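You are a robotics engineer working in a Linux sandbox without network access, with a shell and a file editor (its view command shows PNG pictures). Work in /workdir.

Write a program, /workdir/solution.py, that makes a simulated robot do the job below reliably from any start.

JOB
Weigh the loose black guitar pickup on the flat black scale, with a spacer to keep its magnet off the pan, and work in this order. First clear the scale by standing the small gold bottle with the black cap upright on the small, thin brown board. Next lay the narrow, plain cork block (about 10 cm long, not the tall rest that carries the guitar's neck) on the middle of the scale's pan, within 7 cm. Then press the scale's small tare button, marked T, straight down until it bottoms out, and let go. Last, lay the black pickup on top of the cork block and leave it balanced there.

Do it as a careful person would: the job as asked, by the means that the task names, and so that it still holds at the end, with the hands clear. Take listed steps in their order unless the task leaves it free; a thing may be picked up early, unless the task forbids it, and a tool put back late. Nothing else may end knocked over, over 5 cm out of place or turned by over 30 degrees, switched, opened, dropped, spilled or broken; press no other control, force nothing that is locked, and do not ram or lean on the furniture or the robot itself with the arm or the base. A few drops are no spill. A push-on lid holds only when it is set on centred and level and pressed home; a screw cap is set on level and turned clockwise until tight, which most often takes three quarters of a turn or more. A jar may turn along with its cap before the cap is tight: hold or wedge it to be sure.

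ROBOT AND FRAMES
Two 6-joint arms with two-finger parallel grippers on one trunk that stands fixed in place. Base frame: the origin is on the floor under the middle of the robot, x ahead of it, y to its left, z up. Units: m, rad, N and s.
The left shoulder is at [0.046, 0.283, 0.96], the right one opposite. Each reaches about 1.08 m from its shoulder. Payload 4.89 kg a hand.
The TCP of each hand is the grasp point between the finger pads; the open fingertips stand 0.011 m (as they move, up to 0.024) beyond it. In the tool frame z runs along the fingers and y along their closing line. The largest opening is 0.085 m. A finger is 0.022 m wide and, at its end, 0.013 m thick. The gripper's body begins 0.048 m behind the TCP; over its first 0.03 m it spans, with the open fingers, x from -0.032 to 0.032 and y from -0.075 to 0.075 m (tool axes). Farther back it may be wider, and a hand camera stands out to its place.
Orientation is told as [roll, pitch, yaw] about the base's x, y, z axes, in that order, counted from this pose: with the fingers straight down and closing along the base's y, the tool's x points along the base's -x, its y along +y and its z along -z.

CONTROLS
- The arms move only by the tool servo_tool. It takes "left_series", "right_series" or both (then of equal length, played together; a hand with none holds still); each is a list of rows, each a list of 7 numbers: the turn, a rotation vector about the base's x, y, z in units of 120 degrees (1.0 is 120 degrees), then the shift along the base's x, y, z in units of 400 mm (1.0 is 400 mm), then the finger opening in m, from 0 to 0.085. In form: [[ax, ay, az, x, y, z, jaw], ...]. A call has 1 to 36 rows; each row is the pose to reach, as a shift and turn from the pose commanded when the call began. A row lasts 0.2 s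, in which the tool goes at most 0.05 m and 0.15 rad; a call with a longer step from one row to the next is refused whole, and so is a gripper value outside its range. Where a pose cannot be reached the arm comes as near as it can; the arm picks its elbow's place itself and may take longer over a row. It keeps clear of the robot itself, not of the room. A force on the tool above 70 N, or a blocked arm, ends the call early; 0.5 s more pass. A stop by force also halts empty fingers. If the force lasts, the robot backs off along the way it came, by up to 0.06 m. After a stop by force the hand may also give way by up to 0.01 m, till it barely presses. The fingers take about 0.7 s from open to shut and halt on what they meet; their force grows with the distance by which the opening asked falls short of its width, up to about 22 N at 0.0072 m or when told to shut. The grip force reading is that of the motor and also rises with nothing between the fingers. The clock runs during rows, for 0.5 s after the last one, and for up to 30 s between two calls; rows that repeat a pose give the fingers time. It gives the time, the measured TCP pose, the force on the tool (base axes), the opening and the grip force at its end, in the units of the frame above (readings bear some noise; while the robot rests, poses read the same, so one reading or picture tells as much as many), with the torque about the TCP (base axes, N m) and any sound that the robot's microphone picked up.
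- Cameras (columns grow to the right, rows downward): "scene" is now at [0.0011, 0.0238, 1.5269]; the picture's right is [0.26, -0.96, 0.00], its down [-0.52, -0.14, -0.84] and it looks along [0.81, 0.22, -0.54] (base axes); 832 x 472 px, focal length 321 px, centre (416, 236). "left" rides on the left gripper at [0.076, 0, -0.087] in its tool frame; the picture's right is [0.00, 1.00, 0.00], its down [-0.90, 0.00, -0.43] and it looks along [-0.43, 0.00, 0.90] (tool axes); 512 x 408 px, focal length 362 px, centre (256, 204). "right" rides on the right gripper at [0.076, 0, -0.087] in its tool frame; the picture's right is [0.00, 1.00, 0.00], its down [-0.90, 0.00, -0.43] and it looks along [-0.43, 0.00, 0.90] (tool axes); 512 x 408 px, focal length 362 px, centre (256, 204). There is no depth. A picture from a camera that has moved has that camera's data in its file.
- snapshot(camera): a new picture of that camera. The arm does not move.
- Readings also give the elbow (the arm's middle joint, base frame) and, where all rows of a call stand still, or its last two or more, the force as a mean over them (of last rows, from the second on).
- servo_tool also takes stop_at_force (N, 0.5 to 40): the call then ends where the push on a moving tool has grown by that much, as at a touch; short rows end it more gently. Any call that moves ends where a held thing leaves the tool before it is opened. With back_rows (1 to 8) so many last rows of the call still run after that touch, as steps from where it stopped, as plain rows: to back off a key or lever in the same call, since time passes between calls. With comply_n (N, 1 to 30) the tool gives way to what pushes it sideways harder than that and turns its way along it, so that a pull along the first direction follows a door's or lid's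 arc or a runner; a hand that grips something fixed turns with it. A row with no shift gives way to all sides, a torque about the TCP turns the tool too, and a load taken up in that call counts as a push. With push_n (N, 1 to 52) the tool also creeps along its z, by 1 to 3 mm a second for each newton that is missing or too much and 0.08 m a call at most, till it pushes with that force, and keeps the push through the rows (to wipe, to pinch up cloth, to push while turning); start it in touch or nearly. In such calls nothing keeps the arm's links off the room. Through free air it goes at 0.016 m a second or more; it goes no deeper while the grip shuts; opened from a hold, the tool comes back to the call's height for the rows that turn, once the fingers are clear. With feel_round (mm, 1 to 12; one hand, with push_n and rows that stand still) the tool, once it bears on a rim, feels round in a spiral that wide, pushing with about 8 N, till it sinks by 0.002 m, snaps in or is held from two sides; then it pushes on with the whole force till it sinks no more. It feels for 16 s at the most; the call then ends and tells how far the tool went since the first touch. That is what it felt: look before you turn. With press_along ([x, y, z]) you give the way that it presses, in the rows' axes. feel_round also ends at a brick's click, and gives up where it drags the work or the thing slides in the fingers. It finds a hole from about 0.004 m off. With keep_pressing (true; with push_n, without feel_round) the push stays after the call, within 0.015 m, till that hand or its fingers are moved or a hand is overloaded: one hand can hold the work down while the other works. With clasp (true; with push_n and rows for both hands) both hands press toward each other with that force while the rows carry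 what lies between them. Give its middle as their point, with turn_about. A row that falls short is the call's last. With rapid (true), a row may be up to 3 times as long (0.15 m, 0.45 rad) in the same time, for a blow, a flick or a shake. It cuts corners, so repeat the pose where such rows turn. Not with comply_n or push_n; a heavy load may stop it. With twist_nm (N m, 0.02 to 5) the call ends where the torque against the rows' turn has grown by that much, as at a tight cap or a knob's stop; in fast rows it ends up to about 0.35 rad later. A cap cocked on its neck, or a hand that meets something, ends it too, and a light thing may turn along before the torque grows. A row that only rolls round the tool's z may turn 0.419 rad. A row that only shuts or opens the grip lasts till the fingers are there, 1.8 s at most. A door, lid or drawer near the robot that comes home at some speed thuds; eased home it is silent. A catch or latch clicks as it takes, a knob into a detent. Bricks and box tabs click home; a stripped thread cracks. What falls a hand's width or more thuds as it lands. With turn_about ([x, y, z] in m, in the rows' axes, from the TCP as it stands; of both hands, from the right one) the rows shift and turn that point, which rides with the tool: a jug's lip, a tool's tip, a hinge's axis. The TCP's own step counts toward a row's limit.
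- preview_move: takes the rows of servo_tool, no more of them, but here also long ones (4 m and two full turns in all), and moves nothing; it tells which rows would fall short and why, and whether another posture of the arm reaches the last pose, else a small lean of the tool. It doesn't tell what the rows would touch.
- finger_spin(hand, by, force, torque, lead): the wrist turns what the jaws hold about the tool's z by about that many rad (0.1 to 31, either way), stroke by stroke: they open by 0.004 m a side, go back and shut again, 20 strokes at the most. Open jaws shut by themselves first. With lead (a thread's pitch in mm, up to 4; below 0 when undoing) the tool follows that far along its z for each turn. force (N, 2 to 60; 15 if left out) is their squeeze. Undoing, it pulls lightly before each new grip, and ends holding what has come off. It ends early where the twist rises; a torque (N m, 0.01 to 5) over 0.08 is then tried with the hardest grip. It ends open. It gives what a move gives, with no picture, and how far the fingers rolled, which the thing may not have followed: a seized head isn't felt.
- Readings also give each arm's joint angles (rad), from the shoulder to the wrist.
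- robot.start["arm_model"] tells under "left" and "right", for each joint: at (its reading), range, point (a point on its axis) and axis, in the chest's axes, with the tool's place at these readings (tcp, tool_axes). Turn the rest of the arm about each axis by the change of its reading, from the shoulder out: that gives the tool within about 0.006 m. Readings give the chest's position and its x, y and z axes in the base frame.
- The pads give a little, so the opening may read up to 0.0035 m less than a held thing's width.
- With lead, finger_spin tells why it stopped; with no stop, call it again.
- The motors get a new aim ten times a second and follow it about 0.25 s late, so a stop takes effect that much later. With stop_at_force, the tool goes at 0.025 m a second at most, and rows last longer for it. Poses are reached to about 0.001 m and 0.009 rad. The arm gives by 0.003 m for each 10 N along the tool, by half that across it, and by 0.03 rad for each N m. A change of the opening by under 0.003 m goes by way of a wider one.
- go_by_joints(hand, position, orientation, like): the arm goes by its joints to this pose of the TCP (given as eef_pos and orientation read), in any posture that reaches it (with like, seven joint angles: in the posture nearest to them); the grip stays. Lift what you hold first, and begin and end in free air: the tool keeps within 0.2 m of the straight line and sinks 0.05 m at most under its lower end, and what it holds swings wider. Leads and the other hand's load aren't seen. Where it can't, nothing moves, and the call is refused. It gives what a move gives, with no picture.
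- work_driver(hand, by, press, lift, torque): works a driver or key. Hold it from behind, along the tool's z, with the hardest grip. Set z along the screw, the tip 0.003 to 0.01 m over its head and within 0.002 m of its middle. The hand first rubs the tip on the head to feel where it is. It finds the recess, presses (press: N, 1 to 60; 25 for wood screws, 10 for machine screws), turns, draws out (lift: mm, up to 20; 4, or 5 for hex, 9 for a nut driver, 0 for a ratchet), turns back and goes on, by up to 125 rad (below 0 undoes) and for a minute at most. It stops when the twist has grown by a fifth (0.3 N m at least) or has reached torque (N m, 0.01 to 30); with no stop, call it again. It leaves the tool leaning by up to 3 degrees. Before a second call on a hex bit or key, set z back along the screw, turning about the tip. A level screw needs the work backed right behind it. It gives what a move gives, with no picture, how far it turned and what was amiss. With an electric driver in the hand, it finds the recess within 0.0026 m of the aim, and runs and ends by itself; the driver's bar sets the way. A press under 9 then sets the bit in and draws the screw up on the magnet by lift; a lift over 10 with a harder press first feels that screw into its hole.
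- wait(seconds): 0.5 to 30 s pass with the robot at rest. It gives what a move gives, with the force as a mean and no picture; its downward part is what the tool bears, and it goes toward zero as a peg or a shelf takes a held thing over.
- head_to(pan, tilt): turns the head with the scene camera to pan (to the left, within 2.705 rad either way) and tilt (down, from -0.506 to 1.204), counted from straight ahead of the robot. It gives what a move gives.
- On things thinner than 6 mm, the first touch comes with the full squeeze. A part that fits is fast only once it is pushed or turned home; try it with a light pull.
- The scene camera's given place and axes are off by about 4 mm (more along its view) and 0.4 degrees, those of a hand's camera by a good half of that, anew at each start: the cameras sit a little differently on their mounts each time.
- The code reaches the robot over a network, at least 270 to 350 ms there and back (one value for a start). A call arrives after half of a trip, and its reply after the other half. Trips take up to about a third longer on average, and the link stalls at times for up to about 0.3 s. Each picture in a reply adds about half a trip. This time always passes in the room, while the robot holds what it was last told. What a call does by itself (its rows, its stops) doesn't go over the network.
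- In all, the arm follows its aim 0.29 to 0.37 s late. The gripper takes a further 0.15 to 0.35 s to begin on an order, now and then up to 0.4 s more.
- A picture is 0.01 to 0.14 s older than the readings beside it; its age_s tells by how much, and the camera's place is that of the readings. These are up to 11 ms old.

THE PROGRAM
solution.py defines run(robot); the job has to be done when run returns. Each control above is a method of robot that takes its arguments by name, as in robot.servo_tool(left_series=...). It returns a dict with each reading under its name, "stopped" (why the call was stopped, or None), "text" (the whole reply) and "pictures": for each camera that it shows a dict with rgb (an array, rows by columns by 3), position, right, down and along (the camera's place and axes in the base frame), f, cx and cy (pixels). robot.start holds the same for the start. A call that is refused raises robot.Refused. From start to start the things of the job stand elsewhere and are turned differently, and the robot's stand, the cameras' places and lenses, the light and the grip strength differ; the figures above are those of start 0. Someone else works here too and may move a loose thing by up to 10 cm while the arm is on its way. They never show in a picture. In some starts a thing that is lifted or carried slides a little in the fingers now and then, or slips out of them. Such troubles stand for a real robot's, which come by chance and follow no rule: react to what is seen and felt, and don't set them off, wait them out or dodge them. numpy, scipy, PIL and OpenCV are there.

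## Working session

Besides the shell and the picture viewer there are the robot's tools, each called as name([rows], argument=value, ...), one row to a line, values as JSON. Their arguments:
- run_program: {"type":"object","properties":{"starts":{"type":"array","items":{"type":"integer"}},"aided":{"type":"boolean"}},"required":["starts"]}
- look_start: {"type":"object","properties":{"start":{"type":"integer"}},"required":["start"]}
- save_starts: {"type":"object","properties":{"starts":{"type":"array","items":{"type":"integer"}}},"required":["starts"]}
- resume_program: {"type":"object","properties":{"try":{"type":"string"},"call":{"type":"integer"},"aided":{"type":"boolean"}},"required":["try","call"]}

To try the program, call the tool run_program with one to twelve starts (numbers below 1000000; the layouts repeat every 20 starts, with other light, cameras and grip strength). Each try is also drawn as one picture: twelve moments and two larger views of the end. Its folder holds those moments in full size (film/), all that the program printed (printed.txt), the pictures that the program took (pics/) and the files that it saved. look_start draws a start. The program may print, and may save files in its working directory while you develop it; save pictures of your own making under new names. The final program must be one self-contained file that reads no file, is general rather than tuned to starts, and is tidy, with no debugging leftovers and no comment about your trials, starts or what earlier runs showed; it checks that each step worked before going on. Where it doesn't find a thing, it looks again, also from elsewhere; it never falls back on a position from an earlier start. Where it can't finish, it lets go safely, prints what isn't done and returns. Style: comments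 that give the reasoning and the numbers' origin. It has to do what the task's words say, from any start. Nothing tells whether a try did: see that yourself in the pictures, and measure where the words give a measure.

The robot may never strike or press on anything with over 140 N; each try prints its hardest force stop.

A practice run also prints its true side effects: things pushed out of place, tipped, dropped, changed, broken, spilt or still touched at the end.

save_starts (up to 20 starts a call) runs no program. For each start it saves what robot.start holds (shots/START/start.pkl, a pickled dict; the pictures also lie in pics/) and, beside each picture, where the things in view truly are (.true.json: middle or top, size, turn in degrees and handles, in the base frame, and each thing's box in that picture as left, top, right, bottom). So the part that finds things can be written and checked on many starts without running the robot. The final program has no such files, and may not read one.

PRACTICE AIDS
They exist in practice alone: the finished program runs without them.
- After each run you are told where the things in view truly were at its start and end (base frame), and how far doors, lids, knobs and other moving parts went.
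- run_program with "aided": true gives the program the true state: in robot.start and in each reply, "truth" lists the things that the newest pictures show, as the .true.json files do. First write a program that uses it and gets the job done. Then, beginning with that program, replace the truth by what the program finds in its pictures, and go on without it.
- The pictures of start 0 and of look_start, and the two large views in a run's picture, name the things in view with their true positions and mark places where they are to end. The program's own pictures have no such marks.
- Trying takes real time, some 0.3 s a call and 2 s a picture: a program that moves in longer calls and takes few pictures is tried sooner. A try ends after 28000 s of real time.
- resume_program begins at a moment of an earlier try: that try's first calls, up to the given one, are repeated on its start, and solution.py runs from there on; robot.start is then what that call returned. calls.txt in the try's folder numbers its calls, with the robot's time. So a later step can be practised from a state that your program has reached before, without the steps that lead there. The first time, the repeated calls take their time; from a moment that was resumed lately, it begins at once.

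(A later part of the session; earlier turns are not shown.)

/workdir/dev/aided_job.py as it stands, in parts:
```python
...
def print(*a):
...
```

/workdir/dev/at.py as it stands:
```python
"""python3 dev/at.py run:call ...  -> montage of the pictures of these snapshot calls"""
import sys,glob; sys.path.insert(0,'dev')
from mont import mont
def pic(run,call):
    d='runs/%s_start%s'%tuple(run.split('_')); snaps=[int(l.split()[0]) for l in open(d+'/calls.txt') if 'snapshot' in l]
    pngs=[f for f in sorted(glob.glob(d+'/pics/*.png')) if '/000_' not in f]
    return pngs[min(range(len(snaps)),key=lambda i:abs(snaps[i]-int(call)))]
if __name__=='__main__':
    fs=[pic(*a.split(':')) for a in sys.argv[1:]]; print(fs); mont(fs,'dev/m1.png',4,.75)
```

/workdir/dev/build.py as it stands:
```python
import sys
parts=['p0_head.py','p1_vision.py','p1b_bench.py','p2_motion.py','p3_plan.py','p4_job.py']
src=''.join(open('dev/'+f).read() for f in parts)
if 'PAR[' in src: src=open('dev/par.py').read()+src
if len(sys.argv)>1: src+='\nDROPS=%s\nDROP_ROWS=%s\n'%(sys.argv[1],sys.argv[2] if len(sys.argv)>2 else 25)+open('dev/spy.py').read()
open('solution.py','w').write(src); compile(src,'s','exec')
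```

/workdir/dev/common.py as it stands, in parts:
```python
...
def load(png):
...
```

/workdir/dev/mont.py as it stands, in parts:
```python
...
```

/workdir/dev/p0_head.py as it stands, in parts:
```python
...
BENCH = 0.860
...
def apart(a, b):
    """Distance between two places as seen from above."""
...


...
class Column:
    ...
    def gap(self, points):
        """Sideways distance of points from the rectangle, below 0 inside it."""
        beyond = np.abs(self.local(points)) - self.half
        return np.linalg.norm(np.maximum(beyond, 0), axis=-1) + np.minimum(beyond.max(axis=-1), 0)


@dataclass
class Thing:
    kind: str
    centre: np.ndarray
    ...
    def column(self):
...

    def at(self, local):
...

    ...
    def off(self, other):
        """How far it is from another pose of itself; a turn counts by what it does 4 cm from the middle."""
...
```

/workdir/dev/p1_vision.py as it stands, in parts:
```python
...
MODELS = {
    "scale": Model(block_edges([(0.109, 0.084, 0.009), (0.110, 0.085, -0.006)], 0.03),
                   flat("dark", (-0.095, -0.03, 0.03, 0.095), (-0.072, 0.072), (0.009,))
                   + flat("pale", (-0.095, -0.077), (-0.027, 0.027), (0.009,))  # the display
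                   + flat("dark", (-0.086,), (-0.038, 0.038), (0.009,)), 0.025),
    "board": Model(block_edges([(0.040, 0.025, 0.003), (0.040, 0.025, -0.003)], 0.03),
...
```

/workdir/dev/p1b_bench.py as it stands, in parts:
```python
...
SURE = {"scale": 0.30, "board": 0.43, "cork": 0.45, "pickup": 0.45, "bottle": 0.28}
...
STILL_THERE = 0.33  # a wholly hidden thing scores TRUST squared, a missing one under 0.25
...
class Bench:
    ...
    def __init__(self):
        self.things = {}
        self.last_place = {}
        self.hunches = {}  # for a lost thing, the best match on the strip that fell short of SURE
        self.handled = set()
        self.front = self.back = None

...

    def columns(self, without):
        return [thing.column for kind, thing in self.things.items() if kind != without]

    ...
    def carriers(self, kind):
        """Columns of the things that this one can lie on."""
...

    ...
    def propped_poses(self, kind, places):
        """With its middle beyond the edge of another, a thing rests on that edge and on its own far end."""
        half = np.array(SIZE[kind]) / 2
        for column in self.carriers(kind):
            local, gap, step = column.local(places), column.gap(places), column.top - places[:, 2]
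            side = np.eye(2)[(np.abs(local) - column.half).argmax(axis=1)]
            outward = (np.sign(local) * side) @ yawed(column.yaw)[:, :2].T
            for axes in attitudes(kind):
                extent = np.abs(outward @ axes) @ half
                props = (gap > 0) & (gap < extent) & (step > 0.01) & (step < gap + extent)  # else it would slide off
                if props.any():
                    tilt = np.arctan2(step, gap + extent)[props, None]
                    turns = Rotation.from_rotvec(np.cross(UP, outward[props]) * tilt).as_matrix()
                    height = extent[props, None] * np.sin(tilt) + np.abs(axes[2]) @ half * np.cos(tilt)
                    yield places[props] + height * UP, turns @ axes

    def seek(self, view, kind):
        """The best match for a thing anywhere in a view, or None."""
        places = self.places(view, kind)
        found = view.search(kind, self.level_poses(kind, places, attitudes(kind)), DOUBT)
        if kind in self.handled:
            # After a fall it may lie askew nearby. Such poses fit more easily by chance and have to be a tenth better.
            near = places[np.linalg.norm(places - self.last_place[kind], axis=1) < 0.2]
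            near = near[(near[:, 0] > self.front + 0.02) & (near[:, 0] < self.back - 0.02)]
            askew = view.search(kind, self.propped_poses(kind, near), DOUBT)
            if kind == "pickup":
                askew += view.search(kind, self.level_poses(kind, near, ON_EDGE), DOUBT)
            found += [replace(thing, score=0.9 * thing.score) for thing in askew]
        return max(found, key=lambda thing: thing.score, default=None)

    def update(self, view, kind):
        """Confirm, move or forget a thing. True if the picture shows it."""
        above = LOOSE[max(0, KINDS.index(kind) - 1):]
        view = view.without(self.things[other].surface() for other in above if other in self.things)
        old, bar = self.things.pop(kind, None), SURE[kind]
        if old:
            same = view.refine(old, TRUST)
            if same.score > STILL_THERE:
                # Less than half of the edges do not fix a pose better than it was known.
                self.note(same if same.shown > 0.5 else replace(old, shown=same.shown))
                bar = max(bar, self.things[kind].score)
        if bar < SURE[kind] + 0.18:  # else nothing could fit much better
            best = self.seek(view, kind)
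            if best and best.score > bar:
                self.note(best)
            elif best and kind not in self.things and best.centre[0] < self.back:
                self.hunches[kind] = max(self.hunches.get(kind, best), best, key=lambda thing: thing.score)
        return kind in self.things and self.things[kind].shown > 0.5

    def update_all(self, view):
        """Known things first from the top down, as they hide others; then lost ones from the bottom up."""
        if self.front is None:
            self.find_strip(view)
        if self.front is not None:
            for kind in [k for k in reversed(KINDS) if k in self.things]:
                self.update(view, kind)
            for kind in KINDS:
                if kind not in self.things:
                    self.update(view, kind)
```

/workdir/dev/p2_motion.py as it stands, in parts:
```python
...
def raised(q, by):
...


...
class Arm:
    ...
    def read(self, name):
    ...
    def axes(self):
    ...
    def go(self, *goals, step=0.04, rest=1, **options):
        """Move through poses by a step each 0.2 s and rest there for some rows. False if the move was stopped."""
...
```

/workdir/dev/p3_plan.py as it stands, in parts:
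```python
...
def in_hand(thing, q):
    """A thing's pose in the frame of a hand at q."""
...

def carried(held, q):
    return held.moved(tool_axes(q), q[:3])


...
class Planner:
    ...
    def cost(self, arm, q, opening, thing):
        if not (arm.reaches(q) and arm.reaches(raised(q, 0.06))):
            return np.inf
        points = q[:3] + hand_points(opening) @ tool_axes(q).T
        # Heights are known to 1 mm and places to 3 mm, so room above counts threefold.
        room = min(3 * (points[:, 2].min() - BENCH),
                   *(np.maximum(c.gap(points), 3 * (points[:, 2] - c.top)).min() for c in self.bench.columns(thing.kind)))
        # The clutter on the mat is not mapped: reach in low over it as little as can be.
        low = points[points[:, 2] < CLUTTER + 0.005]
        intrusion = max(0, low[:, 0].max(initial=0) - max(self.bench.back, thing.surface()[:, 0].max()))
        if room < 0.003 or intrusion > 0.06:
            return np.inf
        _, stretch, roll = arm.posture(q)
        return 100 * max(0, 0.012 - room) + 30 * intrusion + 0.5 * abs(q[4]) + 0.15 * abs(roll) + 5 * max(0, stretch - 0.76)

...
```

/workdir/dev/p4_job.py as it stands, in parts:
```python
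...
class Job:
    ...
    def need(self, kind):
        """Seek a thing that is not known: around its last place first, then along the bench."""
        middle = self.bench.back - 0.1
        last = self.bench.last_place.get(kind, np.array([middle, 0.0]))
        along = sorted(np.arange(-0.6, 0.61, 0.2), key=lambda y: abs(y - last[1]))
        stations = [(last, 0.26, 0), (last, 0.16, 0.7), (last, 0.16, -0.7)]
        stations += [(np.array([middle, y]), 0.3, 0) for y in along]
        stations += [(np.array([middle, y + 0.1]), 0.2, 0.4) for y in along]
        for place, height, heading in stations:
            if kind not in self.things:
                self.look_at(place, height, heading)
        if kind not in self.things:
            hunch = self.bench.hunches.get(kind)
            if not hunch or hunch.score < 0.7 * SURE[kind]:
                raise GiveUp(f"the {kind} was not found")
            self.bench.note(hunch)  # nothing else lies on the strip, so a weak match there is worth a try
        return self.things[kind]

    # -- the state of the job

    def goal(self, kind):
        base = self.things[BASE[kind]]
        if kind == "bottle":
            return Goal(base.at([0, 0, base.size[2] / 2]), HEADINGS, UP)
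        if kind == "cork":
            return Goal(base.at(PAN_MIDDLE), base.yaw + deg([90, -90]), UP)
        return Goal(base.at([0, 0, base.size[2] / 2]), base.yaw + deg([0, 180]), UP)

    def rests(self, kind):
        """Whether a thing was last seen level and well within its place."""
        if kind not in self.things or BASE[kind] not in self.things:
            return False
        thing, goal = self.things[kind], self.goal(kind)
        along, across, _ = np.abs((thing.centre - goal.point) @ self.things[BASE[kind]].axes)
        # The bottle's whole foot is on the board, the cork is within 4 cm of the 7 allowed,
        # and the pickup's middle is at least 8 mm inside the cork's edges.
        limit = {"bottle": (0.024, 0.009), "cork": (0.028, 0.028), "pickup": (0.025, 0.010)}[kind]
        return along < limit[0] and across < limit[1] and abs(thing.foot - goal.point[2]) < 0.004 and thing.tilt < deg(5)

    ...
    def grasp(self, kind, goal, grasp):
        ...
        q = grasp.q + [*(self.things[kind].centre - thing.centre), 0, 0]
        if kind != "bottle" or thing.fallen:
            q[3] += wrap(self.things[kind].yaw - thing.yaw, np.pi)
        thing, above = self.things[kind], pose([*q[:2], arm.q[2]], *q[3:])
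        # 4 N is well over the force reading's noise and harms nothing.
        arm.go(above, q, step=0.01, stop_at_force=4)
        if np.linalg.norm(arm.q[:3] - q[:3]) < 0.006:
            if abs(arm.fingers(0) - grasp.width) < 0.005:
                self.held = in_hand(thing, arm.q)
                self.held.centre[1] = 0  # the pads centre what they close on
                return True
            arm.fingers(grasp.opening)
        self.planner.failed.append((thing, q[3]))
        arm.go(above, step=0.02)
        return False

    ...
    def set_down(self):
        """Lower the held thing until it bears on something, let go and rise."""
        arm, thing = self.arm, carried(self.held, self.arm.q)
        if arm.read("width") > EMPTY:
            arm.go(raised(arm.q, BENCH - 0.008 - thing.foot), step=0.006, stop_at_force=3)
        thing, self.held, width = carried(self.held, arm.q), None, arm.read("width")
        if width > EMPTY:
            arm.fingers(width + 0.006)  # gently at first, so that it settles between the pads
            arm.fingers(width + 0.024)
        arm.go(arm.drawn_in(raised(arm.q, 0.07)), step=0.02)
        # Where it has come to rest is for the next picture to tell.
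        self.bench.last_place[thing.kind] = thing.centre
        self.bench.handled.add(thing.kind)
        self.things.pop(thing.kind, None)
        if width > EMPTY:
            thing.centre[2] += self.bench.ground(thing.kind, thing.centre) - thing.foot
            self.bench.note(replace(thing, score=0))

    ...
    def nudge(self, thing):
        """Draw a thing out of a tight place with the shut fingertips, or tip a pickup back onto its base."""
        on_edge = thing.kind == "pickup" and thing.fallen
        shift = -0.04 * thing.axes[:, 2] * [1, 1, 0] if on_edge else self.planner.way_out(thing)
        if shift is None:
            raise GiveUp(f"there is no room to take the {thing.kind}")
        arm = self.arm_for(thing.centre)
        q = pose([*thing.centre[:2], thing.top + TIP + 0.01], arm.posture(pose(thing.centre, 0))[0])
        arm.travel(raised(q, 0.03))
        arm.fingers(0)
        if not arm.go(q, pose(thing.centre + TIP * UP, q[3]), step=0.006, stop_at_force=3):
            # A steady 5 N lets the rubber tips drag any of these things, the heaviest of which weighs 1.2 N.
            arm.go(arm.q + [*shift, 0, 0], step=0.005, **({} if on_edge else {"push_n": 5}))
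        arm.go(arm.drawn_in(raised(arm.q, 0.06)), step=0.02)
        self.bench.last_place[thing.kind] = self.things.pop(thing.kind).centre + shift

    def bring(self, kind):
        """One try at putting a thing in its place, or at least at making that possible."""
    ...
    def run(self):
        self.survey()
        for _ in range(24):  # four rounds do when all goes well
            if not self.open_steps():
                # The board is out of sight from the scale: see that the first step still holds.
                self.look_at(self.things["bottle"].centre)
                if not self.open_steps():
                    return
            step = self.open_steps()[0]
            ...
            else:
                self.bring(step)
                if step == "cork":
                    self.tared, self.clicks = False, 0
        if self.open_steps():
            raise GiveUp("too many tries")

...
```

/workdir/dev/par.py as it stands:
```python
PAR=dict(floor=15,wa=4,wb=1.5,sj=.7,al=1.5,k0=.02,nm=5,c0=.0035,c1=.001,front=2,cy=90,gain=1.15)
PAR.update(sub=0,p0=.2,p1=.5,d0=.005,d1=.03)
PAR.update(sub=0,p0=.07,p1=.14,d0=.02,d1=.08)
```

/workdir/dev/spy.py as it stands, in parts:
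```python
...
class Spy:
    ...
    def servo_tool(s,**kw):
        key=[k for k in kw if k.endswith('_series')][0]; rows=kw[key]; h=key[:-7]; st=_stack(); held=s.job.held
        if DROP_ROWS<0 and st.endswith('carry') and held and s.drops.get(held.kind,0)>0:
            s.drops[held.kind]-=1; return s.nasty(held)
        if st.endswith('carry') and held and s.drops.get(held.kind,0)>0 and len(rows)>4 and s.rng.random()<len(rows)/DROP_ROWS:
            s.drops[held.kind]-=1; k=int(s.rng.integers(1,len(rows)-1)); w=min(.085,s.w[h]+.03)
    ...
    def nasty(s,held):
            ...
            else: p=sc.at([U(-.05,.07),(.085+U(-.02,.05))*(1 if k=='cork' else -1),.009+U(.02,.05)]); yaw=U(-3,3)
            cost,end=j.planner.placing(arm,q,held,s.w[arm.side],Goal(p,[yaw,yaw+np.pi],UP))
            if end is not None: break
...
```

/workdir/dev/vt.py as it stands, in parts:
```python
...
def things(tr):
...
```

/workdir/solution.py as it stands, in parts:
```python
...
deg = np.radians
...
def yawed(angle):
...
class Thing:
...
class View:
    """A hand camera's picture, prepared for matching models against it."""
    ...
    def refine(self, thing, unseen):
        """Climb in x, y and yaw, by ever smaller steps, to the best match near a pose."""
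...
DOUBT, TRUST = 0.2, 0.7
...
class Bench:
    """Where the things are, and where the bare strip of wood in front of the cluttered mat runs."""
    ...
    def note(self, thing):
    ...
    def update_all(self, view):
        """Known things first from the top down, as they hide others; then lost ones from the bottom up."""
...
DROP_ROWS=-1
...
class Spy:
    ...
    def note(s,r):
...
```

```bash
cd /workdir; python3 - <<'EOF'
import re
def sub(f,a,b):
    s=open(f).read(); assert s.count(a)==1,(f,a,s.count(a)); open(f,'w').write(s.replace(a,b))
f='dev/p1b_bench.py'
sub(f,"props = (gap > 0) & (gap < extent) & (step > 0.01) & (step < gap + extent)  # else it would slide off",
      "props = (gap > 0) & (gap < extent) & (step > 0) & (step < gap + extent)  # else it would slide off")
sub(f,"""        self.handled = set()
""","""        self.handled = set()  # things that have been in a hand, and so may lie askew
        self.faint = set()  # things that match poorly where they lie
""")
sub(f,"""    def seek(self, view, kind):
""","""    def possible(self, thing):
        \"\"\"False for a pose that reaches into another thing by more than the 6 mm that the two may be off.\"\"\"
        points = thing.at(MODELS[thing.kind].edge_points)
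        return all(column.room(points) > -0.006 for column in self.carriers(thing.kind))

    def seek(self, view, kind):
""")
sub(f,"""            found += [replace(thing, score=0.9 * thing.score) for thing in askew]
""","""            found = filter(self.possible, found + [replace(thing, score=0.9 * thing.score) for thing in askew])
""")
sub(f,"""            if same.score > STILL_THERE:
""","""            if same.score > (STILL_THERE / 2 if kind in self.faint else STILL_THERE):
""")
sub(f,"""        \"\"\"Known things first from the top down, as they hide others; then lost ones from the bottom up.\"\"\"
""","""        \"\"\"Things met before from the top down, as they hide others; then lost ones from the bottom up.\"\"\"
""")
sub(f,"if k in self.things]:\n                self.update","if k in self.last_place]:\n                self.update")
f='dev/p0_head.py'
sub(f,"""+ np.minimum(beyond.max(axis=-1), 0)
""","""+ np.minimum(beyond.max(axis=-1), 0)

    def room(self, points):
        \"\"\"How far a body keeps off it. Heights are known to 1 mm and places to 3 mm, so room above counts threefold.\"\"\"
        return np.maximum(self.gap(points), 3 * (points[:, 2] - self.top)).min()
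""")
f='dev/p3_plan.py'
sub(f,"""        # Heights are known to 1 mm and places to 3 mm, so room above counts threefold.
        room = min(3 * (points[:, 2].min() - BENCH),
                   *(np.maximum(c.gap(points), 3 * (points[:, 2] - c.top)).min() for c in self.bench.columns(thing.kind)))
""","""        room = min(3 * (points[:, 2].min() - BENCH), *(c.room(points) for c in self.bench.columns(thing.kind)))
""")
sub(f,"""def carried(held, q):
""","""def squeezed(held):
    \"\"\"The same once the pads have centred it and turned it flat against them.\"\"\"
    side = held.axes[1].copy()  # the closing line in the thing's own frame
    if held.kind == "bottle" and abs(side[2]) < 0.7:
        side[2] = 0
    else:
        side[np.abs(side) < np.abs(side).max()] = 0
    turn = Rotation.from_rotvec(np.cross(held.axes @ side / np.linalg.norm(side), [0, 1, 0]))
    return replace(held, centre=held.centre * [1, 0, 1], axes=turn.as_matrix() @ held.axes)


def carried(held, q):
""")
f='dev/p4_job.py'
sub(f,"""                self.held = in_hand(thing, arm.q)
                self.held.centre[1] = 0  # the pads centre what they close on
""","""                self.held = squeezed(in_hand(thing, arm.q))
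""")
sub(f,"""        middle = self.bench.back - 0.1
        last =""","""        if kind in self.things:
            return self.things[kind]
        middle = self.bench.back - 0.1
        last =""")
sub(f,"""is worth a try
""","""is worth a try
        if apart(self.things[kind].centre, last) < 0.03 or self.things[kind].score < SURE[kind]:
            self.bench.faint.add(kind)  # it had not gone, but lies in a way that hardly shows
""")
sub(f,"""        self.bench.last_place[thing.kind] = thing.centre
        self.bench.handled.add(thing.kind)
        self.things.pop(thing.kind, None)
""","""        self.bench.disturb(thing.kind, thing.centre)
""")
sub(f,"""            # A steady 5 N lets the rubber tips drag any of these things, the heaviest of which weighs 1.2 N.
            arm.go(arm.q + [*shift, 0, 0], step=0.005, **({} if on_edge else {"push_n": 5}))
""","""            # The arm gives 0.3 mm a newton: 2 to 4 mm deeper, the rubber tips press with about 10 N,
            # which drags any of these things, the heaviest of which weighs 1.2 N.
            arm.go(raised(arm.q, -0.002), raised(arm.q + [*shift, 0, 0], -0.004), step=0.005, stop_at_force=22)
""")
sub(f,"""        self.bench.last_place[thing.kind] = self.things.pop(thing.kind).centre + shift
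""","""        self.bench.disturb(thing.kind, thing.centre + shift)
""")
sub(f,"""        thing, goal = self.things[kind], self.goal(kind)
        grasps =""","""        if kind == "cork":
            self.tared, self.clicks = False, 0
        thing, goal = self.things[kind], self.goal(kind)
        grasps =""")
sub(f,"""                self.bring(step)
                if step == "cork":
                    self.tared, self.clicks = False, 0
""","""                self.bring(step)
""")
f='dev/p1b_bench.py'
sub(f,"""    def columns(self, without):
""","""    def disturb(self, kind, place):
        \"\"\"A hand has left a thing near a place; how it lies there is for a picture to tell.\"\"\"
        self.things.pop(kind, None)
        self.last_place[kind] = place
        self.handled.add(kind)
        self.faint.discard(kind)

    def columns(self, without):
""")
sub('dev/p4_job.py',"""        # Where it has come to rest is for the next picture to tell.
""","")
f='dev/spy.py'
sub(f,"""        if DROP_ROWS<0 and st.endswith('carry') and held and s.drops.get(held.kind,0)>0:
            s.drops[held.kind]-=1; return s.nasty(held)
        if st""","""        if DROP_ROWS<0 and st.endswith('carry') and held and s.drops.get(held.kind,0)>0 and not getattr(s,'busy',0):
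            s.drops[held.kind]-=1; s.busy=1; r=s.nasty(held); s.busy=0; return r
        if DROP_ROWS>0 and st""")
sub(f,"""            cost,end=""","""            if DROP_ROWS==-2 and k!='bottle':
                p=sc.at([U(-.03,.05),(.085+U(-.002,.027))*(1 if k=='cork' else -1),.009+U(.015,.03)]); yaw=sc.yaw+U(-.15,.15)
                if k=='pickup' and U()<.4: c=j.things['cork']; p=c.at([U(-.02,.02),U(.017,.035)*s.rng.choice([-1,1]),.019+.015]); yaw=c.yaw+U(-.15,.15)
            cost,end=""")
EOF
cat dev/u5.py | head -40; cat dev/common.py
```

```text
from u1 import *
R=[r for r in pickle.load(open("dev/res.pkl","rb")) if r["kind"]!="onedge"]
for f,ph,tr in dataset('runs/004_start1[78]'):
    t=tr.get('black spare pickup')
    if t and t['tilt']>8 and ph.split()[1] in('dropped','hover','pre'):
        T=things(tr); p,v=view_of(f,ph); b=Bench(); x=T['scale'].centre[0] if 'scale' in T else .71; b.front,b.back=x-.132,x+.126; b.handled={'pickup'}
        for k in T: b.note(T[k])
        g=b.seek(v,'pickup'); print(f,ph,t['centre'],t['tilt'],g.centre.round(3),g.axes[:,2].round(2),round(g.score,2))
        R.append(dict(f=f,ph=ph,kind='onedge',true=g.score,false=0,res=(g.kind,g.centre,g.axes)))
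pickle.dump(R,open('dev/res.pkl','wb'))
import json,pickle,glob,cv2,numpy as np
def load(png):
    d=json.load(open(png[:-4]+'.json'))
    for k in ('position','right','down','along'): d[k]=np.array(d[k])
    d['rgb']=cv2.imread(png)[:,:,::-1].copy(); return d
def project(p,X):
    D=np.asarray(X)-p['position']; z=D@p['along']
    return np.stack([p['cx']+p['f']*(D@p['right'])/z-.5,p['cy']+p['f']*(D@p['down'])/z-.5],-1)
def rect(p,z,x0,x1,y0,y1,res=.001):
    xs=np.arange(x1,x0,-res);ys=np.arange(y1,y0,-res)
    X=np.stack(np.broadcast_arrays(xs[:,None],ys[None],z),-1)
    uv=project(p,X).astype(np.float32)
    return cv2.remap(p['rgb'],uv[...,0],uv[...,1],cv2.INTER_CUBIC)
def dataset(pattern):
    """list of (png, phase, truth dict by name)"""
    out=[]
    for d in sorted(glob.glob(pattern)):
        try: recs=[json.loads(l) for l in open(d+'/truth.jsonl')]
        except FileNotFoundError: continue
        pngs=[f for f in sorted(glob.glob(d+'/pics/*.png')) if '/000_' not in f]
        assert len(pngs)==len(recs),(d,len(pngs),len(recs))
        for f,r in zip(pngs,recs): out.append((f,r['phase'],{t['name']:t for t in r['truth']}))
    return out
```

```bash
cd /workdir; python3 dev/build.py; cat > dev/v1.py <<'EOF'
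import sys; sys.path.insert(0,'dev'); sys.path.insert(0,'.')
from solution import *
from common import load
from at import pic
def bench(things,front,back,handled):
    b=Bench(); b.front,b.back=front,back; b.handled=set(handled)
    for k,c,y in things: b.note(Thing(k,np.array(c),yawed(deg(y)),.7))
    return b
def show(t): return None if t is None else (t.kind,t.centre.round(3),round(np.degrees(t.yaw)),round(np.degrees(t.tilt)),round(float(t.score),2))
for c in (21,23,25,27):
    b=bench([('scale',(.761,0,.869),0),('board',(.804,.328,.863),124),('cork',(.677,.212,.879),88)],.646,.892,['bottle']); b.last_place['bottle']=np.array([.835,.3,.9])
    v=View(load(pic('008_40',c))); print(c,show(b.seek(v,'bottle')), show(v.refine(Thing('bottle',np.array([.848,.281,.896]),np.eye(3)),TRUST)))
for c in (89,91,118,120,133,147):
    b=bench([('scale',(.760,-.048,.869),0),('cork',(.778,-.042,.897),90)],.642,.888,['pickup']); b.last_place['pickup']=np.array([.77,-.15,.9])
    v=View(load(pic('008_44',c))); print(c,show(b.seek(v,'pickup')))
for c in (93,95,97):
    b=bench([('scale',(.760,-.1,.869),0),('cork',(.771,-.101,.897),90)],.642,.888,['pickup','cork']); b.last_place['pickup']=np.array([.78,-.127,.9])
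    v=View(load(pic('008_46',c))); b.update_all(v); print(c,[show(t) for t in b.things.values()])
EOF
python3 dev/v1.py
```

```text
21 ('bottle', array([0.846, 0.286, 0.899]), -4, 9, 0.42) ('bottle', array([0.851, 0.282, 0.896]), -3, 0, 0.17)
23 ('bottle', array([0.845, 0.286, 0.899]), -5, 9, 0.41) ('bottle', array([0.849, 0.282, 0.896]), -6, 0, 0.18)
25 ('bottle', array([0.845, 0.286, 0.899]), -6, 9, 0.4) ('bottle', array([0.848, 0.284, 0.896]), 3, 0, 0.16)
27 ('bottle', array([0.845, 0.285, 0.899]), -1, 9, 0.59) ('bottle', array([0.847, 0.282, 0.896]), 4, 0, 0.35)
89 ('pickup', array([ 0.769, -0.154,  0.882]), 42, 13, 0.6)
91 ('pickup', array([ 0.769, -0.155,  0.882]), 42, 13, 0.6)
118 ('pickup', array([ 0.796, -0.157,  0.882]), 46, 13, 0.64)
120 ('pickup', array([ 0.796, -0.157,  0.882]), 47, 13, 0.6)
133 ('pickup', array([ 0.776, -0.041,  0.926]), 89, 0, 0.64)
147 ('pickup', array([ 0.777, -0.039,  0.926]), 90, 0, 0.66)
93 [('pickup', array([ 0.78 , -0.124,  0.926]), 72, 0, 0.67), ('cork', array([ 0.771, -0.102,  0.897]), 91, 0, 0.66), ('scale', array([ 0.757, -0.099,  0.869]), 0, 0, 0.68)]
95 [('pickup', array([ 0.779, -0.123,  0.926]), 71, 0, 0.64), ('cork', array([ 0.771, -0.099,  0.897]), 91, 0, 0.67), ('scale', array([ 0.761, -0.099,  0.869]), 0, 0, 0.8)]
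97 [('pickup', array([ 0.781, -0.125,  0.926]), 70, 0, 0.69), ('cork', array([ 0.77 , -0.104,  0.897]), 91, 0, 0.68), ('scale', array([ 0.76 , -0.1  ,  0.869]), 0, 0, 0.76)]
```

```bash
cd /workdir; python3 dev/build.py "dict(bottle=0,cork=1,pickup=1)" -2; cp -r dev /tmp/dev_bak_009
```

```text
(no output)
```

run_program(starts=[48,49,50,51,52,53,54,55], aided=true)

```text
start 48: the program ran to its end; ended at 1329 s after 473 calls; force stops 0; side effects: none; picture: runs/009_start48/film.png
truly, at the start (base frame, m): gold touch-up bottle middle [0.778, 0.0, 0.909], turned -90.0 degrees; fibreboard offcut middle [0.805, 0.311, 0.863], turned -3.0 degrees; cork block middle [0.776, 0.186, 0.879], turned -1.0 degrees; parts scale pan top [0.778, 0.0, 0.878], turned -90.0 degrees; parts scale tare button middle [0.674, -0.055, 0.879], slid to -0.0 (shut 0.0, open 0.002); black spare pickup middle [0.808, -0.336, 0.87], turned 57.0 degrees; gold touch-up bottle cap middle [0.778, 0.0, 0.94], turned -90.0 degrees
truly, at the end (base frame, m): gold touch-up bottle middle [0.806, 0.313, 0.897], turned -86.0 degrees; fibreboard offcut middle [0.805, 0.311, 0.863], turned -3.0 degrees; cork block middle [0.79, -0.002, 0.896], turned -78.0 degrees; black spare pickup middle [0.727, -0.033, 0.901], turned 98.0 degrees; gold touch-up bottle cap middle [0.806, 0.313, 0.928], turned -86.0 degrees
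truly, parts that move: parts scale tare button slides from 0 (shut) to 2 (open) mm: -0 at the start, -0 to 2 on the way, -0 at the end; spare pot's shaft turns from 0 (shut) to 300 (open) degrees: 0 at the start, 0 to 0 on the way, 0 at the end; pickup selector switch turns from -22 (shut) to 22 (open) degrees: -0 at the start, -0 to -0 on the way, -0 at the end; bass thumbwheel turns from 0 (shut) to 360 (open) degrees: 0 at the start, 0 to 0 on the way, 0 at the end; tailpiece turns from 0 (shut) to 110 (open) degrees: -0 at the start, -0 to -0 on the way, -0 at the end; top tool chest drawer slides from 0 (shut) to 375 (open) mm: 0 at the start, 0 to 0 on the way, 0 at the end; neck volume knob turns from 0 (shut) to 300 (open) degrees: 0 at the start, 0 to 0 on the way, 0 at the end; neck tone knob turns from 0 (shut) to 300 (open) degrees: 0 at the start, 0 to 0 on the way, 0 at the end
Stopped: too many tries. Not done: lay the pickup on the cork.

start 49: the program ran to its end; ended at 201 s after 92 calls; force stops 0; side effects: none; picture: runs/009_start49/film.png
truly, at the start (base frame, m): gold touch-up bottle middle [0.778, -0.1, 0.909], turned -90.0 degrees; fibreboard offcut middle [0.718, 0.185, 0.863], turned -169.0 degrees; cork block middle [0.709, 0.072, 0.879], turned -37.0 degrees; parts scale pan top [0.778, -0.1, 0.878], turned -90.0 degrees; parts scale tare button middle [0.674, -0.155, 0.879], slid to -0.0 (shut 0.0, open 0.002); black spare pickup middle [0.691, -0.433, 0.87], turned -80.0 degrees; gold touch-up bottle cap middle [0.778, -0.1, 0.94], turned -90.0 degrees; parts scale middle [0.76, -0.1, 0.869], turned -90.0 degrees
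truly, at the end (base frame, m): gold touch-up bottle middle [0.716, 0.184, 0.897], turned -87.0 degrees; fibreboard offcut middle [0.718, 0.185, 0.863], turned -169.0 degrees; cork block middle [0.782, -0.105, 0.896], turned 89.0 degrees; parts scale pan top [0.778, -0.1, 0.878], turned -90.0 degrees; parts scale tare button middle [0.674, -0.155, 0.879], slid to -0.0 (shut 0.0, open 0.002); black spare pickup middle [0.782, -0.099, 0.924], turned -89.0 degrees; gold touch-up bottle cap middle [0.716, 0.184, 0.928], turned -87.0 degrees
truly, parts that move: parts scale tare button slides from 0 (shut) to 2 (open) mm: -0 at the start, -0 to 2 on the way, -0 at the end; pickup selector switch turns from -22 (shut) to 22 (open) degrees: -0 at the start, -0 to -0 on the way, -0 at the end; bass thumbwheel turns from 0 (shut) to 360 (open) degrees: 0 at the start, 0 to 0 on the way, 0 at the end; tailpiece turns from 0 (shut) to 110 (open) degrees: -0 at the start, -0 to -0 on the way, -0 at the end; top tool chest drawer slides from 0 (shut) to 375 (open) mm: 0 at the start, 0 to 0 on the way, 0 at the end; neck volume knob turns from 0 (shut) to 300 (open) degrees: 0 at the start, 0 to 0 on the way, 0 at the end; second tool chest drawer slides from 0 (shut) to 375 (open) mm: 0 at the start, 0 to 0 on the way, 0 at the end; heat dial turns from 0 (shut) to 180 (open) degrees: 0 at the start, 0 to 0 on the way, 0 at the end
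Done: bottle on the board, cork on the pan, scale tared, pickup on the cork.

start 50: the program ran to its end; ended at 233 s after 102 calls; force stops 0; side effects: none; picture: runs/009_start50/film.png
truly, at the start (base frame, m): gold touch-up bottle middle [0.828, -0.05, 0.909], turned -90.0 degrees; fibreboard offcut middle [0.73, 0.465, 0.863], turned -129.0 degrees; cork block middle [0.761, 0.114, 0.879], turned 179.0 degrees; parts scale pan top [0.828, -0.05, 0.878], turned -90.0 degrees; parts scale tare button middle [0.724, -0.105, 0.879], slid to -0.0 (shut 0.0, open 0.002); black spare pickup middle [0.782, -0.467, 0.87], turned -11.0 degrees; gold touch-up bottle cap middle [0.828, -0.05, 0.94], turned -90.0 degrees; parts scale middle [0.81, -0.05, 0.869], turned -90.0 degrees
truly, at the end (base frame, m): gold touch-up bottle middle [0.733, 0.462, 0.897], turned -79.0 degrees; fibreboard offcut middle [0.73, 0.465, 0.863], turned -129.0 degrees; cork block middle [0.829, -0.05, 0.896], turned -91.0 degrees; parts scale pan top [0.828, -0.05, 0.878], turned -90.0 degrees; black spare pickup middle [0.828, -0.046, 0.924], turned 91.0 degrees; gold touch-up bottle cap middle [0.733, 0.462, 0.928], turned -79.0 degrees
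truly, parts that move: parts scale tare button slides from 0 (shut) to 2 (open) mm: -0 at the start, -0 to 2 on the way, -0 at the end; pickup selector switch turns from -22 (shut) to 22 (open) degrees: -0 at the start, -0 to -0 on the way, -0 at the end; bass thumbwheel turns from 0 (shut) to 360 (open) degrees: 0 at the start, 0 to 0 on the way, 0 at the end; tailpiece turns from 0 (shut) to 110 (open) degrees: -0 at the start, -0 to -0 on the way, -0 at the end; top tool chest drawer slides from 0 (shut) to 375 (open) mm: 0 at the start, 0 to 0 on the way, 0 at the end; second tool chest drawer slides from 0 (shut) to 375 (open) mm: 0 at the start, 0 to 0 on the way, 0 at the end; spare pot's shaft turns from 0 (shut) to 300 (open) degrees: 0 at the start, 0 to 0 on the way, 0 at the end; third tool chest drawer slides from 0 (shut) to 375 (open) mm: 0 at the start, 0 to 0 on the way, 0 at the end
Done: bottle on the board, cork on the pan, scale tared, pickup on the cork.

start 51: the program ran to its end; ended at 256 s after 108 calls; force stops 0; side effects: none; picture: runs/009_start51/film.png
truly, at the start (base frame, m): gold touch-up bottle middle [0.728, -0.05, 0.909], turned -90.0 degrees; fibreboard offcut middle [0.679, 0.424, 0.863], turned -47.0 degrees; cork block middle [0.694, 0.196, 0.879], turned -57.0 degrees; parts scale pan top [0.728, -0.05, 0.878], turned -90.0 degrees; parts scale tare button middle [0.624, -0.105, 0.879], slid to -0.0 (shut 0.0, open 0.002); black spare pickup middle [0.623, -0.484, 0.87], turned -57.0 degrees; gold touch-up bottle cap middle [0.728, -0.05, 0.94], turned -90.0 degrees; parts scale middle [0.71, -0.05, 0.869], turned -90.0 degrees
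truly, at the end (base frame, m): gold touch-up bottle middle [0.681, 0.421, 0.897], turned -84.0 degrees; fibreboard offcut middle [0.679, 0.424, 0.863], turned -47.0 degrees; cork block middle [0.728, -0.054, 0.896], turned -90.0 degrees; parts scale pan top [0.728, -0.05, 0.878], turned -90.0 degrees; parts scale tare button middle [0.624, -0.105, 0.879], slid to -0.0 (shut 0.0, open 0.002); black spare pickup middle [0.729, -0.051, 0.924], turned -91.0 degrees; gold touch-up bottle cap middle [0.681, 0.421, 0.928], turned -84.0 degrees
truly, parts that move: parts scale tare button slides from 0 (shut) to 2 (open) mm: -0 at the start, -0 to 2 on the way, -0 at the end; pickup selector switch turns from -22 (shut) to 22 (open) degrees: -0 at the start, -0 to -0 on the way, -0 at the end; bass thumbwheel turns from 0 (shut) to 360 (open) degrees: 0 at the start, 0 to 0 on the way, 0 at the end; tailpiece turns from 0 (shut) to 110 (open) degrees: -0 at the start, -0 to -0 on the way, -0 at the end; top tool chest drawer slides from 0 (shut) to 375 (open) mm: 0 at the start, 0 to 0 on the way, 0 at the end; neck volume knob turns from 0 (shut) to 300 (open) degrees: 0 at the start, 0 to 0 on the way, 0 at the end; second tool chest drawer slides from 0 (shut) to 375 (open) mm: 0 at the start, 0 to 0 on the way, 0 at the end; heat dial turns from 0 (shut) to 180 (open) degrees: 0 at the start, 0 to 0 on the way, 0 at the end
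Done: bottle on the board, cork on the pan, scale tared, pickup on the cork.

start 52: the program ran to its end; ended at 252 s after 109 calls; force stops 0; side effects: none; picture: runs/009_start52/film.png
truly, at the start (base frame, m): gold touch-up bottle middle [0.778, 0.0, 0.909], turned -90.0 degrees; fibreboard offcut middle [0.821, 0.492, 0.863], turned -6.0 degrees; cork block middle [0.829, 0.345, 0.879], turned 83.0 degrees; parts scale pan top [0.778, 0.0, 0.878], turned -90.0 degrees; black spare pickup middle [0.758, -0.146, 0.87], turned 6.0 degrees
truly, at the end (base frame, m): gold touch-up bottle middle [0.822, 0.494, 0.897], turned -88.0 degrees; fibreboard offcut middle [0.821, 0.492, 0.863], turned -6.0 degrees; cork block middle [0.783, -0.001, 0.896], turned 89.0 degrees; parts scale pan top [0.778, 0.0, 0.878], turned -90.0 degrees; black spare pickup middle [0.787, -0.002, 0.924], turned 91.0 degrees; gold touch-up bottle cap middle [0.822, 0.494, 0.928], turned -88.0 degrees
truly, parts that move: parts scale tare button slides from 0 (shut) to 2 (open) mm: -0 at the start, -0 to 2 on the way, -0 at the end; pickup selector switch turns from -22 (shut) to 22 (open) degrees: -0 at the start, -0 to -0 on the way, -0 at the end; bass thumbwheel turns from 0 (shut) to 360 (open) degrees: 0 at the start, 0 to 0 on the way, 0 at the end; tailpiece turns from 0 (shut) to 110 (open) degrees: -0 at the start, -0 to -0 on the way, -0 at the end; top tool chest drawer slides from 0 (shut) to 375 (open) mm: 0 at the start, 0 to 0 on the way, 0 at the end; neck volume knob turns from 0 (shut) to 300 (open) degrees: 0 at the start, 0 to 0 on the way, 0 at the end; neck tone knob turns from 0 (shut) to 300 (open) degrees: 0 at the start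, 0 to 0 on the way, 0 at the end; bridge volume knob turns from 0 (shut) to 300 (open) degrees: 0 at the start, 0 to 0 on the way, 0 at the end
Done: bottle on the board, cork on the pan, scale tared, pickup on the cork.

start 53: the program ran to its end; ended at 241 s after 102 calls; force stops 0; side effects: none; picture: runs/009_start53/film.png
truly, at the start (base frame, m): gold touch-up bottle middle [0.778, 0.0, 0.909], turned -90.0 degrees; fibreboard offcut middle [0.731, 0.391, 0.863], turned 64.0 degrees; cork block middle [0.845, 0.158, 0.879], turned -82.0 degrees; parts scale pan top [0.778, 0.0, 0.878], turned -90.0 degrees; parts scale tare button middle [0.674, -0.055, 0.879], slid to -0.0 (shut 0.0, open 0.002); black spare pickup middle [0.675, -0.467, 0.87], turned 19.0 degrees; gold touch-up bottle cap middle [0.778, 0.0, 0.94], turned -90.0 degrees; parts scale middle [0.76, 0.0, 0.869], turned -90.0 degrees
truly, at the end (base frame, m): gold touch-up bottle middle [0.731, 0.391, 0.897], turned -81.0 degrees; fibreboard offcut middle [0.731, 0.391, 0.863], turned 64.0 degrees; cork block middle [0.777, -0.003, 0.896], turned -90.0 degrees; parts scale pan top [0.778, 0.0, 0.878], turned -90.0 degrees; black spare pickup middle [0.781, -0.002, 0.924], turned 90.0 degrees; gold touch-up bottle cap middle [0.731, 0.391, 0.928], turned -81.0 degrees
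truly, parts that move: parts scale tare button slides from 0 (shut) to 2 (open) mm: -0 at the start, -0 to 2 on the way, -0 at the end; pickup selector switch turns from -22 (shut) to 22 (open) degrees: -0 at the start, -0 to -0 on the way, -0 at the end; bass thumbwheel turns from 0 (shut) to 360 (open) degrees: 0 at the start, 0 to 0 on the way, 0 at the end; tailpiece turns from 0 (shut) to 110 (open) degrees: -0 at the start, -0 to -0 on the way, -0 at the end; top tool chest drawer slides from 0 (shut) to 375 (open) mm: 0 at the start, 0 to 0 on the way, 0 at the end; neck volume knob turns from 0 (shut) to 300 (open) degrees: 0 at the start, 0 to 0 on the way, 0 at the end; neck tone knob turns from 0 (shut) to 300 (open) degrees: 0 at the start, 0 to 0 on the way, 0 at the end; second tool chest drawer slides from 0 (shut) to 375 (open) mm: 0 at the start, 0 to 0 on the way, 0 at the end
Done: bottle on the board, cork on the pan, scale tared, pickup on the cork.

start 54: the program ran to its end; ended at 238 s after 102 calls; force stops 0; side effects: none; picture: runs/009_start54/film.png
truly, at the start (base frame, m): gold touch-up bottle middle [0.828, -0.05, 0.909], turned -90.0 degrees; fibreboard offcut middle [0.807, 0.359, 0.863], turned -137.0 degrees; cork block middle [0.845, 0.137, 0.879], turned -12.0 degrees; parts scale pan top [0.828, -0.05, 0.878], turned -90.0 degrees; parts scale tare button middle [0.724, -0.105, 0.879], slid to -0.0 (shut 0.0, open 0.002); black spare pickup middle [0.837, -0.477, 0.87], turned 0.0 degrees; gold touch-up bottle cap middle [0.828, -0.05, 0.94], turned -90.0 degrees; parts scale middle [0.81, -0.05, 0.869], turned -90.0 degrees
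truly, at the end (base frame, m): gold touch-up bottle middle [0.808, 0.358, 0.897], turned -89.0 degrees; fibreboard offcut middle [0.807, 0.359, 0.863], turned -137.0 degrees; cork block middle [0.828, -0.05, 0.896], turned 91.0 degrees; parts scale pan top [0.828, -0.05, 0.878], turned -90.0 degrees; parts scale tare button middle [0.724, -0.105, 0.879], slid to -0.0 (shut 0.0, open 0.002); black spare pickup middle [0.832, -0.05, 0.924], turned 91.0 degrees; gold touch-up bottle cap middle [0.808, 0.358, 0.928], turned -89.0 degrees
truly, parts that move: parts scale tare button slides from 0 (shut) to 2 (open) mm: -0 at the start, -0 to 2 on the way, -0 at the end; pickup selector switch turns from -22 (shut) to 22 (open) degrees: -0 at the start, -0 to -0 on the way, -0 at the end; bass thumbwheel turns from 0 (shut) to 360 (open) degrees: 0 at the start, 0 to 0 on the way, 0 at the end; tailpiece turns from 0 (shut) to 110 (open) degrees: -0 at the start, -0 to -0 on the way, -0 at the end; top tool chest drawer slides from 0 (shut) to 375 (open) mm: 0 at the start, 0 to 0 on the way, 0 at the end; neck volume knob turns from 0 (shut) to 300 (open) degrees: 0 at the start, 0 to 0 on the way, 0 at the end; second tool chest drawer slides from 0 (shut) to 375 (open) mm: 0 at the start, 0 to 0 on the way, 0 at the end; spare pot's shaft turns from 0 (shut) to 300 (open) degrees: 0 at the start, 0 to 0 on the way, 0 at the end
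Done: bottle on the board, cork on the pan, scale tared, pickup on the cork.

start 55: the program ran to its end; ended at 2488 s after 918 calls; force stops 0; side effects: none; picture: runs/009_start55/film.png
truly, at the start (base frame, m): gold touch-up bottle middle [0.728, -0.05, 0.909], turned -90.0 degrees; fibreboard offcut middle [0.735, 0.259, 0.863], turned -140.0 degrees; cork block middle [0.657, 0.126, 0.879], turned -88.0 degrees; parts scale pan top [0.728, -0.05, 0.878], turned -90.0 degrees; parts scale tare button middle [0.624, -0.105, 0.879], slid to -0.0 (shut 0.0, open 0.002); black spare pickup middle [0.756, -0.458, 0.87], turned 45.0 degrees; gold touch-up bottle cap middle [0.728, -0.05, 0.94], turned -90.0 degrees; parts scale middle [0.71, -0.05, 0.869], turned -90.0 degrees
truly, at the end (base frame, m): gold touch-up bottle middle [0.735, 0.26, 0.897], turned -86.0 degrees; fibreboard offcut middle [0.735, 0.259, 0.863], turned -140.0 degrees; cork block middle [0.734, -0.055, 0.896], turned -91.0 degrees; parts scale pan top [0.728, -0.05, 0.878], turned -90.0 degrees; parts scale tare button middle [0.624, -0.105, 0.879], slid to -0.0 (shut 0.0, open 0.002); black spare pickup middle [0.656, -0.049, 0.888], turned 84.0 degrees; gold touch-up bottle cap middle [0.735, 0.26, 0.928], turned -86.0 degrees
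truly, parts that move: parts scale tare button slides from 0 (shut) to 2 (open) mm: -0 at the start, -0 to 2 on the way, -0 at the end; pickup selector switch turns from -22 (shut) to 22 (open) degrees: -0 at the start, -0 to -0 on the way, -0 at the end; bass thumbwheel turns from 0 (shut) to 360 (open) degrees: 0 at the start, 0 to 0 on the way, 0 at the end; tailpiece turns from 0 (shut) to 110 (open) degrees: -0 at the start, -0 to -0 on the way, -0 at the end; top tool chest drawer slides from 0 (shut) to 375 (open) mm: 0 at the start, 0 to 0 on the way, 0 at the end; neck volume knob turns from 0 (shut) to 300 (open) degrees: 0 at the start, 0 to 0 on the way, 0 at the end; neck tone knob turns from 0 (shut) to 300 (open) degrees: 0 at the start, 0 to 0 on the way, 0 at the end; second tool chest drawer slides from 0 (shut) to 375 (open) mm: 0 at the start, 0 to 0 on the way, 0 at the end
Stopped: too many tries. Not done: lay the pickup on the cork.
```

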